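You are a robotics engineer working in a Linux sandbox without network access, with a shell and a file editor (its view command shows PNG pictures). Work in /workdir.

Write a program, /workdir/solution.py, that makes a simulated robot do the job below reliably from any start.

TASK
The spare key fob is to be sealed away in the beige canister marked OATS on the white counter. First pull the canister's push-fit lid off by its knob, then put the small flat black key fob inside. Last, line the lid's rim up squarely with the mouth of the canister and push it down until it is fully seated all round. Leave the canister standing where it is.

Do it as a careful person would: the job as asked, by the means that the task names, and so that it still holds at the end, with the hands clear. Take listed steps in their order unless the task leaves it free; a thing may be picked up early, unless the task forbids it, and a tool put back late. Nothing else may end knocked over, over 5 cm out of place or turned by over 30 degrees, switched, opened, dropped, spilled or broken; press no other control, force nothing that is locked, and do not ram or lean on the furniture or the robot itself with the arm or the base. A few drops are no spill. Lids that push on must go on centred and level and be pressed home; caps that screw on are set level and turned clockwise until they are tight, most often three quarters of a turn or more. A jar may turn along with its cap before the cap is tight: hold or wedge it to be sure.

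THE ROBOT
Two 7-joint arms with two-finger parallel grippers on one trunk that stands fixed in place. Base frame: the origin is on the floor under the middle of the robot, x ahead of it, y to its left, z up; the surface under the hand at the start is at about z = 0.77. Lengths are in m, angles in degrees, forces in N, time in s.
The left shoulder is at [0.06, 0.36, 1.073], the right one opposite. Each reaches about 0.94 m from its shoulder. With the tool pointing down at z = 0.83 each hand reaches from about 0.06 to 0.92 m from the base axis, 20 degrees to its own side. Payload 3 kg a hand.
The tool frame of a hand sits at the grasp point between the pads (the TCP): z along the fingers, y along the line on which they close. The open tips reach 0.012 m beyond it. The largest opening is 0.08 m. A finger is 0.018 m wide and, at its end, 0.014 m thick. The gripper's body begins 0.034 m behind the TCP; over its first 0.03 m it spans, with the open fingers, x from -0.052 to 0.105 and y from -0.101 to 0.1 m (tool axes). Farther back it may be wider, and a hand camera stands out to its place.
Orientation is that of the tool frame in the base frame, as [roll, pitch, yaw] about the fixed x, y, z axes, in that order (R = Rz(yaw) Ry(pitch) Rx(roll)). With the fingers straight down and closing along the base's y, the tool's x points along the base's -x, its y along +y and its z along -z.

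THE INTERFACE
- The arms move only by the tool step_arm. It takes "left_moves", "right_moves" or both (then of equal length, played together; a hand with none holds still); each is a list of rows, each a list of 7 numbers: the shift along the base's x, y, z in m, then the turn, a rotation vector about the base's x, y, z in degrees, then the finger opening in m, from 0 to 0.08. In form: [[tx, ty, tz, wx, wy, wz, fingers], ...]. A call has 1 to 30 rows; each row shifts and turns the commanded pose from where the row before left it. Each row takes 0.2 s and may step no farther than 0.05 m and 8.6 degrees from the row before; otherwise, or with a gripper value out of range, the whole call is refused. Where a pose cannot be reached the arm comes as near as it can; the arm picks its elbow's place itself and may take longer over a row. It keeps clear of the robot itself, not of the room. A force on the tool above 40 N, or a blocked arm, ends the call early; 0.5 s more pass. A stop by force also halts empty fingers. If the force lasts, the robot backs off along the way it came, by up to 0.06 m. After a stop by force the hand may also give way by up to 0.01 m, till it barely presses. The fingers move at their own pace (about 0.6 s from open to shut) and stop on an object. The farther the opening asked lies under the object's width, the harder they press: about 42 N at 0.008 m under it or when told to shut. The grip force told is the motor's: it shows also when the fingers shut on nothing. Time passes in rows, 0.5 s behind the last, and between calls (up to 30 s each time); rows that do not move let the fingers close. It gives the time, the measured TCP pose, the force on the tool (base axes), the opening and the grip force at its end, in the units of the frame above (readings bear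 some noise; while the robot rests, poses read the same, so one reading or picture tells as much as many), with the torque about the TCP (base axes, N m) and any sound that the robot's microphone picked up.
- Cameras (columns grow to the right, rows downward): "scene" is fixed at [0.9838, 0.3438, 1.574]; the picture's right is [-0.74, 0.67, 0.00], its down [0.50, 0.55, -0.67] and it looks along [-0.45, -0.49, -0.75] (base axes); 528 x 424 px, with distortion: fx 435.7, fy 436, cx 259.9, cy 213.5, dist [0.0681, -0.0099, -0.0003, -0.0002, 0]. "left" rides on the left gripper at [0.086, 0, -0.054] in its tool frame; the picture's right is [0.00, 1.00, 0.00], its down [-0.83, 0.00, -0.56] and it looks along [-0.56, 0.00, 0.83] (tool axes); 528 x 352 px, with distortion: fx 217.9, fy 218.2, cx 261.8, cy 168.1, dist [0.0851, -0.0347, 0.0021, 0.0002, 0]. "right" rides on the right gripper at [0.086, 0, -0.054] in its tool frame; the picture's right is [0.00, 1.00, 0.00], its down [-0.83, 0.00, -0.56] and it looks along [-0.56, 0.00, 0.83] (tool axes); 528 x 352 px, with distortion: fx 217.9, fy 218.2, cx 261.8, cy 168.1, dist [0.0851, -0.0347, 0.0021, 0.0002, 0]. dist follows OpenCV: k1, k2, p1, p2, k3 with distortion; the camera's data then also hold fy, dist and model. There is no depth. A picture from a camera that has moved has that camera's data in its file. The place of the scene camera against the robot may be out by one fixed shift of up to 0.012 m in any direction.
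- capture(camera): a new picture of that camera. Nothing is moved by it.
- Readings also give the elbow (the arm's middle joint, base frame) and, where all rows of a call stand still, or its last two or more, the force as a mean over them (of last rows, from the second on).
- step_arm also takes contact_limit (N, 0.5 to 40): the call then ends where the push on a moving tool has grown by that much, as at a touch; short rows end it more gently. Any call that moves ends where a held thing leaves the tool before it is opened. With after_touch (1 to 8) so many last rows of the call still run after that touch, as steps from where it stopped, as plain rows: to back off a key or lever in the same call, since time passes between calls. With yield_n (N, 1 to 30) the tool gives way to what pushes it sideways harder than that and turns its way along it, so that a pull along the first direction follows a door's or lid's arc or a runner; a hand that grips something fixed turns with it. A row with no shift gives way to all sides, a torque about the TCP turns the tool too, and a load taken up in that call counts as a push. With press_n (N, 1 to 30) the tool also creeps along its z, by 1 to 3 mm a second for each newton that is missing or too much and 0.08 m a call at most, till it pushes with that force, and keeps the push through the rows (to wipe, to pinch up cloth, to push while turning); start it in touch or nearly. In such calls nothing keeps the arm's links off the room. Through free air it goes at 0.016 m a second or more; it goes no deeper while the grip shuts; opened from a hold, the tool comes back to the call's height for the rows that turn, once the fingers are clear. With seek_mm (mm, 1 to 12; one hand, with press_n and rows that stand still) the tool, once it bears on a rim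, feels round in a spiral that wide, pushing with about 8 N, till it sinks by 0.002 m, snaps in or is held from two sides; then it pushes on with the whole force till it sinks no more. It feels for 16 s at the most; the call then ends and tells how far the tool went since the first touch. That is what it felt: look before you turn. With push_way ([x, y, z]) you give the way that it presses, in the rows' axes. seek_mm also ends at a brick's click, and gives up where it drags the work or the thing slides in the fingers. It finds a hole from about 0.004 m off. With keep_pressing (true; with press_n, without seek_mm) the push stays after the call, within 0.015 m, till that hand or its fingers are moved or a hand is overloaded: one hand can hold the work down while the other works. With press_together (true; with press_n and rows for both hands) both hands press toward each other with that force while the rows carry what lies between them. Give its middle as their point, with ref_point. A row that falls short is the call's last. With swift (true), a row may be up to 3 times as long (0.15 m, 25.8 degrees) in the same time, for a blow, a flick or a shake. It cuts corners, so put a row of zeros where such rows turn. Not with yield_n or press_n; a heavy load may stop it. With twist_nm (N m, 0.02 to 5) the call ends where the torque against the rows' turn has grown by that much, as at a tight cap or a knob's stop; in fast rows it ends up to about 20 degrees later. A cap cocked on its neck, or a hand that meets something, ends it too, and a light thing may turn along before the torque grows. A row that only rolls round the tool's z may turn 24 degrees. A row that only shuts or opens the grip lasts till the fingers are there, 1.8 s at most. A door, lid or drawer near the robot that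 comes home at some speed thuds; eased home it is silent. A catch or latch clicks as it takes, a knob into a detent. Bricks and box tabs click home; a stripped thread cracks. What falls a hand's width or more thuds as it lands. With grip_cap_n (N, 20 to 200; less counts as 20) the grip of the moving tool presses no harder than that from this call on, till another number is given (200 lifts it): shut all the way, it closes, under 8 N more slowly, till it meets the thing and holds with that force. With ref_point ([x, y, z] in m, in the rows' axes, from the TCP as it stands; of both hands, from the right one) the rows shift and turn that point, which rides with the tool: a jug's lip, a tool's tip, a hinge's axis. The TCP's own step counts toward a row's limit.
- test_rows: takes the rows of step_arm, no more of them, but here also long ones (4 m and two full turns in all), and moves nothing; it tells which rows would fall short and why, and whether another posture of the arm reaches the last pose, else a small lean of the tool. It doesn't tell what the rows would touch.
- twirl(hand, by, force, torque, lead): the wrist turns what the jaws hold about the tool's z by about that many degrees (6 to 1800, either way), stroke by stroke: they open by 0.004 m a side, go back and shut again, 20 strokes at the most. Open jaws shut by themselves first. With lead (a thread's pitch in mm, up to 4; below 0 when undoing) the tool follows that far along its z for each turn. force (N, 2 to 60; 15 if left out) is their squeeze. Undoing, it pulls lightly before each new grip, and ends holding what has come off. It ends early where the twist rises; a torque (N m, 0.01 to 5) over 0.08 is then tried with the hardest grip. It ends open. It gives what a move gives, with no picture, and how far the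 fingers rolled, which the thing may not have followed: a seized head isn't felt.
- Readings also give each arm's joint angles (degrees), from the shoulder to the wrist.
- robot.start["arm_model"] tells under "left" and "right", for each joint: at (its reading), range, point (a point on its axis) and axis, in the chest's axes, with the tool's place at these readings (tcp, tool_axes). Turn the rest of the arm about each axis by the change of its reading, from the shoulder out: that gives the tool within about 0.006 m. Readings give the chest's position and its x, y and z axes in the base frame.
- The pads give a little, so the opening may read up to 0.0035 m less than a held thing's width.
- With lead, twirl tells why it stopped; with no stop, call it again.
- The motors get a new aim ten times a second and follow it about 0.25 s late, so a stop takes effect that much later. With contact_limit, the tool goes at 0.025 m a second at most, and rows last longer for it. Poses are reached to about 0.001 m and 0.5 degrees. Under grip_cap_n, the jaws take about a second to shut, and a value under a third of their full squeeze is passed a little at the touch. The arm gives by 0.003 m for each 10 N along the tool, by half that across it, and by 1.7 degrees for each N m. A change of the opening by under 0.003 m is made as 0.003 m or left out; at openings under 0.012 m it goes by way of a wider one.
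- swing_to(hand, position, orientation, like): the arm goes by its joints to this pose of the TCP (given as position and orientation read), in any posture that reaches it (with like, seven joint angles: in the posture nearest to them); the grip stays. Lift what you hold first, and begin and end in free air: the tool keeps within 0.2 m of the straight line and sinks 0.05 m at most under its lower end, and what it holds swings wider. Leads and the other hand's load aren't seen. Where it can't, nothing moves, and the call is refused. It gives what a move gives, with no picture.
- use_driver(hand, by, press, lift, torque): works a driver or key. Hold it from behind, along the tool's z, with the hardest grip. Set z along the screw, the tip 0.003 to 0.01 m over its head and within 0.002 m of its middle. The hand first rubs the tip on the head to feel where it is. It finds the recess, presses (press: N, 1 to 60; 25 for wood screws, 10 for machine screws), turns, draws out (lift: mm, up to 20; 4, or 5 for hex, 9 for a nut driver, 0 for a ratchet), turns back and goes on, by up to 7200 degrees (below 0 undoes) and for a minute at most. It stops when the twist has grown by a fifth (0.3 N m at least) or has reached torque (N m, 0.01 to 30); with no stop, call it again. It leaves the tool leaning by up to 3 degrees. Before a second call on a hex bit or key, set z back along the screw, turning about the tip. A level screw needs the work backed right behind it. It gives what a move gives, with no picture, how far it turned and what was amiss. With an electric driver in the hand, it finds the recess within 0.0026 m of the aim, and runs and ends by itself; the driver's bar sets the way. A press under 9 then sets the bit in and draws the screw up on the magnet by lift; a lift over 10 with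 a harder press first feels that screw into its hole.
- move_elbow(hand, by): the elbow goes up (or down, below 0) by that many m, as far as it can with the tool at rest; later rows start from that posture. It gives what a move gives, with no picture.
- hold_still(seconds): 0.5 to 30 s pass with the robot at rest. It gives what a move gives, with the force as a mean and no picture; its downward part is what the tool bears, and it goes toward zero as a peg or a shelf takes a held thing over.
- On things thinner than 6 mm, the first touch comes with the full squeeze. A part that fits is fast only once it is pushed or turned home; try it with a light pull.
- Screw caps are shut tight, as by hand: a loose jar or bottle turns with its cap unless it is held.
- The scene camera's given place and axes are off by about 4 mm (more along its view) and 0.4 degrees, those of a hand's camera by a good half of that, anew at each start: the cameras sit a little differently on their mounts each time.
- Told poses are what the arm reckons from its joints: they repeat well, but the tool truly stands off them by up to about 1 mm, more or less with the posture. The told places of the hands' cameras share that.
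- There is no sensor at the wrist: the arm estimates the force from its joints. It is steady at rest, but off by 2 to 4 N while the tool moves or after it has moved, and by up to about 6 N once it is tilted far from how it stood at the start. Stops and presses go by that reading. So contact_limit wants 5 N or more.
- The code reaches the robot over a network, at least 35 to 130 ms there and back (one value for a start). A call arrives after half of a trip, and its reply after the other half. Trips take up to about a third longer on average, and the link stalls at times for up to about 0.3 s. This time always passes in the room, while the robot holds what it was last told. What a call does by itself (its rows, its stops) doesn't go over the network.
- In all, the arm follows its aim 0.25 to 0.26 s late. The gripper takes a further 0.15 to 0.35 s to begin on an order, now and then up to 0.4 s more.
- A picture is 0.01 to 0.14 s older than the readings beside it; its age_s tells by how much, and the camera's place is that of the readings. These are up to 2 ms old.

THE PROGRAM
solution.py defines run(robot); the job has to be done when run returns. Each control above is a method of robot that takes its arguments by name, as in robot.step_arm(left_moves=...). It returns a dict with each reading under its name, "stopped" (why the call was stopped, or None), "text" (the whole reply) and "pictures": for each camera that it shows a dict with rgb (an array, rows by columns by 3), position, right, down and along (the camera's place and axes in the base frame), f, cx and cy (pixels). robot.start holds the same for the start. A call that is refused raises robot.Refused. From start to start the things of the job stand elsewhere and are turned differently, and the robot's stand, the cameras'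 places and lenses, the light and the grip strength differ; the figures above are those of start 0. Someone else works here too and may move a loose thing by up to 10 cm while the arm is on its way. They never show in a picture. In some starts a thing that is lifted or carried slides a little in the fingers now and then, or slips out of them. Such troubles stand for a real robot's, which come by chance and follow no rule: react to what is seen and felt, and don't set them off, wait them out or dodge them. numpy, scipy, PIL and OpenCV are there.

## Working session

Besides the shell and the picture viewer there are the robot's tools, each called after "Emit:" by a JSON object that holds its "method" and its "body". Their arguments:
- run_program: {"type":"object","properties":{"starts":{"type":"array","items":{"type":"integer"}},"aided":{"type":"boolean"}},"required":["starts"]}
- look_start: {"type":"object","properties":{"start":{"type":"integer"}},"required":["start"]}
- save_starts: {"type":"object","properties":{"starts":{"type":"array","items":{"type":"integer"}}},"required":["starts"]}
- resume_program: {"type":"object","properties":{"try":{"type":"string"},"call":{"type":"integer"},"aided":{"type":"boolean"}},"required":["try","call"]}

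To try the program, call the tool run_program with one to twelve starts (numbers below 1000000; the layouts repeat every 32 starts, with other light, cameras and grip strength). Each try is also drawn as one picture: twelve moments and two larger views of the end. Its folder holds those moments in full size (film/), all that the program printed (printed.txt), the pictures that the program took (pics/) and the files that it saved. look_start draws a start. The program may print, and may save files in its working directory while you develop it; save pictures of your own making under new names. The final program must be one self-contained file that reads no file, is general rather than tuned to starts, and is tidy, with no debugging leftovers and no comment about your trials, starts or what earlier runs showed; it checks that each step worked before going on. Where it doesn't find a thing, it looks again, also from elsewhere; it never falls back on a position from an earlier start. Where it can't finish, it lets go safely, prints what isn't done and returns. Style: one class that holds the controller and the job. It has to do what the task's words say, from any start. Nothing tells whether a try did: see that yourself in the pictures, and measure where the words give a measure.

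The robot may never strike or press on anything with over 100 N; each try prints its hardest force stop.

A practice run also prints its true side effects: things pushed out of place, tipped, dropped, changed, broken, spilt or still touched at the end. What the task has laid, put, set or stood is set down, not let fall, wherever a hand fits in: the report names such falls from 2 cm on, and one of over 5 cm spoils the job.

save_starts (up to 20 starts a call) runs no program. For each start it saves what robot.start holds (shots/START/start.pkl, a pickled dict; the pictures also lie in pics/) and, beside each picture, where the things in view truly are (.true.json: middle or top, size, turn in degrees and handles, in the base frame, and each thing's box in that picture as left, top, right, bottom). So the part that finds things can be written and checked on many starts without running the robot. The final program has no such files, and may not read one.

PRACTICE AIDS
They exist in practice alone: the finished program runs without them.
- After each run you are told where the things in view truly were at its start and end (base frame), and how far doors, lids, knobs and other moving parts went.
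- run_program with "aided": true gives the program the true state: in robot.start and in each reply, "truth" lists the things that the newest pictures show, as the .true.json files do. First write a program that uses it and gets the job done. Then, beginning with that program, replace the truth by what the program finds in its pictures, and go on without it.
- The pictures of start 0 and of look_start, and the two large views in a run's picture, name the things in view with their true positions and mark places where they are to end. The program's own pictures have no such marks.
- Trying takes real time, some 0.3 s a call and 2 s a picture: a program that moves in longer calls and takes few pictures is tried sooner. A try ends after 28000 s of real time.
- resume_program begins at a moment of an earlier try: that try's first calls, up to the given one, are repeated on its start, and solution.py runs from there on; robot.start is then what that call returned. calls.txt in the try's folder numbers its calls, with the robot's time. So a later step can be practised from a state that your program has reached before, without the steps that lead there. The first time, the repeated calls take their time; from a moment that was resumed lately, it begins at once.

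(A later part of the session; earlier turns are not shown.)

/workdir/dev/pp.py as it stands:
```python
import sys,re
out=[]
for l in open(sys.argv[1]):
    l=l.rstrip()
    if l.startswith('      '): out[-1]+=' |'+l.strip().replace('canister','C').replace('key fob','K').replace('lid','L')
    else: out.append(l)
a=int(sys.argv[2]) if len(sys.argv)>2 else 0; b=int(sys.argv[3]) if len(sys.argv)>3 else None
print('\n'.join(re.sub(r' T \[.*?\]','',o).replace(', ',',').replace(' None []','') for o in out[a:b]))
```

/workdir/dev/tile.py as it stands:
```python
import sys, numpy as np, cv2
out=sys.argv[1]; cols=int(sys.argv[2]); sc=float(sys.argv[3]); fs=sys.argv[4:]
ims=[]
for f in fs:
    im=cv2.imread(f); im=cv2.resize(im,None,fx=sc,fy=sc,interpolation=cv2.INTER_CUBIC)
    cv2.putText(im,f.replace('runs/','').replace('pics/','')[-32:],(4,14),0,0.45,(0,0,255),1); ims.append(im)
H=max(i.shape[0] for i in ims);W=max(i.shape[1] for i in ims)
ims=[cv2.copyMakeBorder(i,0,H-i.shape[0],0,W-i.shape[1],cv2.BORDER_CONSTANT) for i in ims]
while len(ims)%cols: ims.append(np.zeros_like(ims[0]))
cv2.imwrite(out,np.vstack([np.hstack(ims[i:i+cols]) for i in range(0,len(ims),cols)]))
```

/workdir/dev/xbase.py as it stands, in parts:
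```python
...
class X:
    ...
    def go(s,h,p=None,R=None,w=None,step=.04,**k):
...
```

Emit:
{"method": "run_program", "body": {"starts": [9], "aided": true}}

```text
start 9: the program ran to its end; ended at 54 s after 39 calls; force stops 0; side effects: chair canister/cap is still touched; picture: runs/006_start9/film.png
truly, at the start (base frame, m): canister middle [0.664, -0.121, 0.837], turned -5.0 degrees; key fob middle [0.737, 0.024, 0.776], turned 155.0 degrees; lid middle [0.664, -0.121, 0.913], turned -5.0 degrees; plant stake middle [0.544, -0.29, 0.772], turned -132.0 degrees; power bank middle [0.643, -0.382, 0.778], turned -133.0 degrees; paper towel roll middle [0.933, -0.24, 0.918], turned -135.0 degrees
truly, at the end (base frame, m): canister middle [0.661, -0.12, 0.837], turned -5.0 degrees; key fob middle [0.737, 0.024, 0.776], turned 155.0 degrees; lid middle [0.664, -0.121, 1.116], turned -4.0 degrees; paper towel roll middle [0.933, -0.24, 0.918], turned -135.0 degrees; plant stake middle [0.544, -0.29, 0.772], turned -132.0 degrees; paper towel stand middle [0.933, -0.24, 0.95], turned -95.0 degrees; power bank middle [0.643, -0.382, 0.778], turned -133.0 degrees
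.837] 0
      key fob [0.737, 0.024, 0.776] 0
      lid [0.667, -0.12, 0.937] 4
 36.2 [0.6676, -0.1193, 0.9454] [179.7, 0.2, 179.9] F [0.3, 0.1, 1.0] T [-0.09, -0.01, 0.0] 0.0195 23.7 stopped in row 9 (right hand): the force on the tool changed by as much as was asked; the commanded pose now lies on the row's line, as far along as the tool got []
      canister [0.663, -0.12, 0.837] 0
      key fob [0.737, 0.024, 0.776] 0
      lid [0.667, -0.119, 0.927] 2
 37.6 [0.6678, -0.1204, 0.963] [180.0, -0.2, 179.9] F [0.0, -0.4, 0.2] T [-0.06, -0.06, -0.18] 0.0195 24.1 None []
      canister [0.663, -0.12, 0.837] 0
      key fob [0.737, 0.024, 0.776] 0
      lid [0.667, -0.12, 0.945] 2
OFFSET [-0.004, 0]
 38.4 [0.66, -0.1198, 0.9558] [180.0, -0.1, 179.9] F [0.9, -0.8, 0.1] T [0.01, 0.05, -0.18] 0.0195 23.9 None []
      canister [0.663, -0.12, 0.837] 0
      key fob [0.737, 0.024, 0.776] 0
      lid [0.659, -0.12, 0.938] 2
 41.5 [0.6606, -0.1199, 0.9324] [179.9, -0.2, 179.9] F [0.9, -0.4, 3.3] T [-0.03, 0.01, -0.02] 0.0195 23.8 None []
      canister [0.662, -0.12, 0.838] 0
      key fob [0.737, 0.024, 0.776] 0
      lid [0.661, -0.12, 0.914] 2
 43.6 [0.6596, -0.1198, 0.9635] [180.0, -0.2, 179.9] F [0.3, -0.7, -0.1] T [-0.07, -0.06, -0.1] 0.0195 24.1 None []
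      canister [0.661, -0.12, 0.837] 0
      key fob [0.737, 0.024, 0.776] 0
      lid [0.66, -0.12, 0.945] 2
 46.0 [0.6632, -0.1214, 1.1338] [180.0, -0.2, 179.9] F [-1.1, -0.6, 0.8] T [-0.1, -0.1, -0.01] 0.0195 24.2 None []
      canister [0.661, -0.12, 0.837] 0
      key fob [0.737, 0.024, 0.776] 0
      lid [0.663, -0.121, 1.116] 2
 49.0 [0.6637, 0.1294, 1.1001] [-179.9, 0.1, 89.8] F [1.0, 1.1, 2.1] T [-0.07, 0.06, 0.0] 0.0801 0.1 None []
      canister [0.661, -0.12, 0.837] 0
      key fob [0.737, 0.024, 0.776] 0
      lid [0.663, -0.122, 1.116] 2
 51.2 [0.6636, 0.0086, 1.15] [179.9, 55.7, 90.3] F [0.0, 1.8, 4.9] T [0.24, -0.13, -0.23] 0.0801 0.1 None []
      canister [0.661, -0.12, 0.837] 0
      key fob [0.737, 0.024, 0.776] 0
      lid [0.664, -0.121, 1.116] 2
 52.5 [0.6635, 0.0091, 1.0506] [179.8, 55.9, 90.1] F [-0.4, -0.3, 6.9] T [0.69, -0.13, -0.13] 0.0801 0.1 None []
      canister [0.661, -0.12, 0.837] 0
      key fob [0.737, 0.024, 0.776] 0
      lid [0.663, -0.121, 1.116] 2
 53.6 [0.6634, 0.0083, 0.9802] [180.0, 56.0, 90.2] F [-0.5, -0.5, 4.2] T [0.46, -0.17, -0.07] 0.0801 0.0 None []
      canister [0.661, -0.12, 0.837] 0
      key fob [0.737, 0.024, 0.776] 0
      lid [0.663, -0.121, 1.116] 2
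```

```bash
cd /workdir; python3 dev/pp.py runs/006_start9/printed.txt 0 4 | cut -c1-900;  python3 dev/pp.py runs/006_start9/printed.txt 4 38 | sed 's/stopped in row.*got/STOP/; s/|K[^|]*//'| cut -c1-200; cd runs/006_start9/pics; python3 /workdir/dev/tile.py /workdir/dev/t.png 3 1 $(ls *.png | grep -v ^000)
```

```text
{'stopped': None,'text': 'every row is in reach','every row is in reach': '','pictures': {}}
{'stopped': None,'text': 'left hand would fall short: row 1 (row 1: the arm is stretched; short by 0.176 m and 0.0 degrees; no clear posture reaches the last pose from here)','left hand would fall short': 'row 1 (row 1: the arm is stretched; short by 0.176 m and 0.0 degrees; no clear posture reaches the last pose from here)','pictures': {}}
{'stopped': None,'text': 'left hand would fall short: row 1 (row 1: joint 7 at its end (1 is at the shoulder); short by 0.0 m and 30.0 degrees; another posture of the arm reaches the last pose)','left hand would fall short': 'row 1 (row 1: joint 7 at its end (1 is at the shoulder); short by 0.0 m and 30.0 degrees; another posture of the arm reaches the last pose)','pictures': {}}
{'stopped': None,'text': 'every row is in reach','every row is in reach': '','pictures': {}}
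 1.6 [0.5624,0.2266,1.1853] [-179.9,0.0,-180.0] F [0.5,0.0,1.1] 0.0801 0.2 |C [0.664,-0.121,0.837] 0 |L [0.664,-0.121,0.913] 0
 3.8 [0.6643,-0.1207,0.9595] [-179.9,-0.1,180.0] F [-0.6,0.5,0.1] 0.0501 0.1 |C [0.664,-0.121,0.837] 0 |L [0.664,-0.121,0.913] 0
 4.6 [0.6643,-0.1212,0.9594] [180.0,0.0,180.0] F [-0.9,0.0,-0.3] 0.0501 0.0 |C [0.664,-0.121,0.837] 0 |L [0.664,-0.121,0.913] 0
 5.6 [0.6644,-0.121,0.9325] [180.0,-0.1,180.0] F [-0.3,0.5,1.4] 0.0501 0.0 |C [0.664,-0.121,0.837] 0 |L [0.664,-0.121,0.913] 0
 6.8 [0.6643,-0.121,0.9325] [180.0,0.0,180.0] F [-0.7,0.3,1.6] 0.0198 24.2 |C [0.664,-0.121,0.837] 0 |L [0.664,-0.121,0.913] 0
 8.8 [0.6641,-0.1212,0.9625] [180.0,-0.1,180.0] F [0.2,1.2,1.0] 0.0198 24.3 None ['heard: pop'] |C [0.664,-0.121,0.837] 0 |L [0.664,-0.121,0.943] 0
OFFSET [0,0.001]
 9.6 [0.6635,-0.1204,0.9553] [180.0,0.0,180.0] F [0.4,1.0,1.7] 0.0198 24.4 |C [0.664,-0.121,0.837] 0 |L [0.663,-0.12,0.936] 0
 13.2 [0.6643,-0.12,0.9325] [180.0,0.0,180.0] F [0.3,0.8,2.2] 0.0198 24.4 STOP ['heard: snap'] |C [0.664,-0.12,0.837] 0 |L [0.664,-0.12,0.913] 0
 15.2 [0.6639,-0.1203,0.9635] [180.0,0.0,180.0] F [0.7,0.4,-0.5] 0.0198 24.3 None ['heard: pop'] |C [0.664,-0.12,0.837] 0 |L [0.664,-0.12,0.944] 0
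OFFSET [0,0.002]
 16.0 [0.664,-0.118,0.9554] [180.0,0.0,180.0] F [0.6,0.8,0.0] 0.0198 23.5 |C [0.664,-0.12,0.837] 0 |L [0.664,-0.118,0.936] 0
 18.2 [0.6642,-0.1171,0.9452] [-179.7,0.1,179.9] F [0.1,0.1,-0.6] 0.0198 23.5 STOP [] |C [0.664,-0.12,0.837] 0 |L [0.664,-0.118,0.926] 2
 19.8 [0.6641,-0.1188,0.9635] [180.0,-0.3,-180.0] F [-0.7,-1.4,-0.8] 0.0198 24.2 |C [0.664,-0.12,0.837] 0 |L [0.664,-0.119,0.944] 2
OFFSET [0,0.003]
 20.6 [0.6644,-0.1168,0.9557] [180.0,-0.3,-180.0] F [-0.8,-1.5,1.0] 0.0198 24.0 |C [0.664,-0.12,0.837] 0 |L [0.664,-0.117,0.936] 2
 23.2 [0.6644,-0.1163,0.9434] [-179.7,-0.1,179.9] F [0.3,-0.5,1.4] 0.0195 24.1 STOP [] |C [0.664,-0.12,0.837] 0 |L [0.664,-0.118,0.925] 5
 24.6 [0.6639,-0.1166,0.9629] [-179.7,-0.1,179.9] F [0.4,-1.5,0.6] 0.0195 24.1 |C [0.664,-0.12,0.837] 0 |L [0.663,-0.118,0.944] 5
OFFSET [0,0.005]
 25.4 [0.6647,-0.1135,0.9549] [-180.0,0.2,179.9] F [-0.5,-1.2,1.7] 0.0195 23.3 |C [0.664,-0.12,0.837] 0 |L [0.664,-0.115,0.936] 4
 27.9 [0.6652,-0.1134,0.9433] [-180.0,0.2,179.9] F [0.1,-1.1,1.4] 0.0195 24.0 STOP [] |C [0.664,-0.12,0.837] 0 |L [0.665,-0.114,0.924] 5
 29.3 [0.6649,-0.1133,0.9631] [-180.0,0.2,179.9] F [-0.2,-0.8,0.5] 0.0195 23.7 |C [0.663,-0.12,0.837] 0 |L [0.664,-0.114,0.945] 5
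OFFSET [0.002,0]
 30.1 [0.6656,-0.1196,0.956] [-180.0,0.2,179.9] F [-0.5,0.3,0.6] 0.0195 23.7 |C [0.663,-0.12,0.837] 0 |L [0.665,-0.121,0.937] 5
 31.9 [0.6662,-0.1199,0.9494] [179.8,0.1,179.9] F [-0.7,-0.5,0.3] 0.0195 24.0 STOP [] |C [0.663,-0.12,0.837] 0 |L [0.666,-0.121,0.931] 4
 33.1 [0.6652,-0.1183,0.9636] [179.7,0.1,179.9] F [-0.5,-0.3,-0.3] 0.0195 23.8 |C [0.663,-0.12,0.837] 0 |L [0.665,-0.119,0.945] 4
OFFSET [0.004,0]
 33.9 [0.6678,-0.1197,0.9553] [179.7,0.1,179.9] F [-1.1,-0.2,0.4] 0.0195 24.0 |C [0.663,-0.12,0.837] 0 |L [0.667,-0.12,0.937] 4
 36.2 [0.6676,-0.1193,0.9454] [179.7,0.2,179.9] F [0.3,0.1,1.0] 0.0195 23.7 STOP [] |C [0.663,-0.12,0.837] 0 |L [0.667,-0.119,0.927] 2
 37.6 [0.6678,-0.1204,0.963] [180.0,-0.2,179.9] F [0.0,-0.4,0.2] 0.0195 24.1 |C [0.663,-0.12,0.837] 0 |L [0.667,-0.12,0.945] 2
OFFSET [-0.004,0]
 38.4 [0.66,-0.1198,0.9558] [180.0,-0.1,179.9] F [0.9,-0.8,0.1] 0.0195 23.9 |C [0.663,-0.12,0.837] 0 |L [0.659,-0.12,0.938] 2
 41.5 [0.6606,-0.1199,0.9324] [179.9,-0.2,179.9] F [0.9,-0.4,3.3] 0.0195 23.8 |C [0.662,-0.12,0.838] 0 |L [0.661,-0.12,0.914] 2
 43.6 [0.6596,-0.1198,0.9635] [180.0,-0.2,179.9] F [0.3,-0.7,-0.1] 0.0195 24.1 |C [0.661,-0.12,0.837] 0 |L [0.66,-0.12,0.945] 2
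```

View /workdir/dev/t.png

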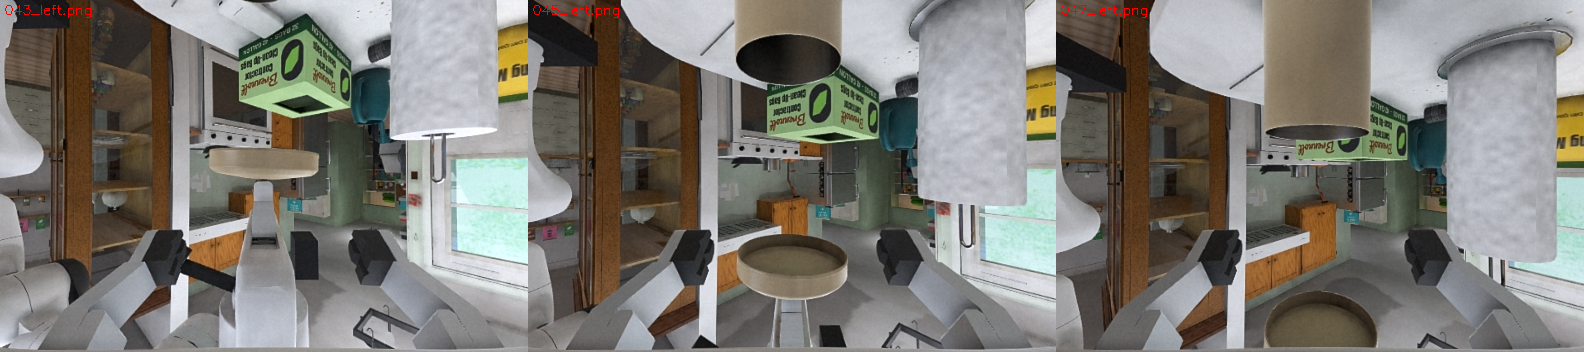

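```bash
cd /workdir; python3 - <<'E'
import cv2,numpy as np
a=cv2.imread('runs/006_start9/pics/043_left.png')[130:290,190:340][::-1]
b=cv2.imread('runs/006_start9/pics/045_left.png')[192:352,190:340][::-1]
cv2.imwrite('dev/t.png',cv2.resize(np.hstack([a,b]),None,fx=4,fy=4,interpolation=cv2.INTER_CUBIC))
s=open('dev/xbase.py').read()
s+='''
def ori(yaw,tilt=0): return Rot.from_euler('z',yaw,degrees=True)*Rot.from_euler('y',-tilt,degrees=True)*Rot.from_euler('xyz',[180,0,180],degrees=True)
def run(robot):
    x=X(robot)
    tr=lambda: {t['name']:t for t in x.last['truth']}
    k=np.array(tr()['lid']['handles'][0])
    x.go('left',[.5,.35,1.2])
    x.go('right',k+[0,0,.15],w=.05); robot.capture(camera='right')
    x.go('right',k+[0,0,.03],w=.05)
    k=np.array(tr()['lid']['handles'][0])
    x.go('right',k+[0,0,.03],w=.05); robot.capture(camera='right')
    x.go('right',k+[0,0,.003],step=.02)
    x.go('right',w=0.0); robot.capture(camera='right')
    g=x.cmd['right'][0].copy()
    x.go('right',g+[0,0,.003],step=.002)
    x.go('right',g+[0,0,.008],step=.002)
    x.go('right',g+[0,0,.035],step=.005); robot.capture(camera='right')
    d=np.array([-.04,-.2,0])
    for a in (.25,.5,.75,1): x.go('right',g+[0,0,.035]+a*d,step=.02)
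    robot.capture(camera='right')
    for a in (.75,.5,.25,0): x.go('right',g+[0,0,.035]+a*d,step=.02)
    robot.capture(camera='right')
    x.go('right',g+[0,0,.018],step=.01)
    x.go('right',g+[0,0,-.003],step=.002,contact_limit=6)
    x.go('right',g+[0,0,-.003],step=.002)
    x.go('right',g+[0,0,-.006],step=.002)
    x.go('right',g+[0,0,0],step=.002)
    x.go('right',w=.05)
    x.go('right',g+[0,0,.05],step=.02); robot.capture(camera='right')
'''
open('solution.py','w').write(s)
E
```

```text
(no output)
```

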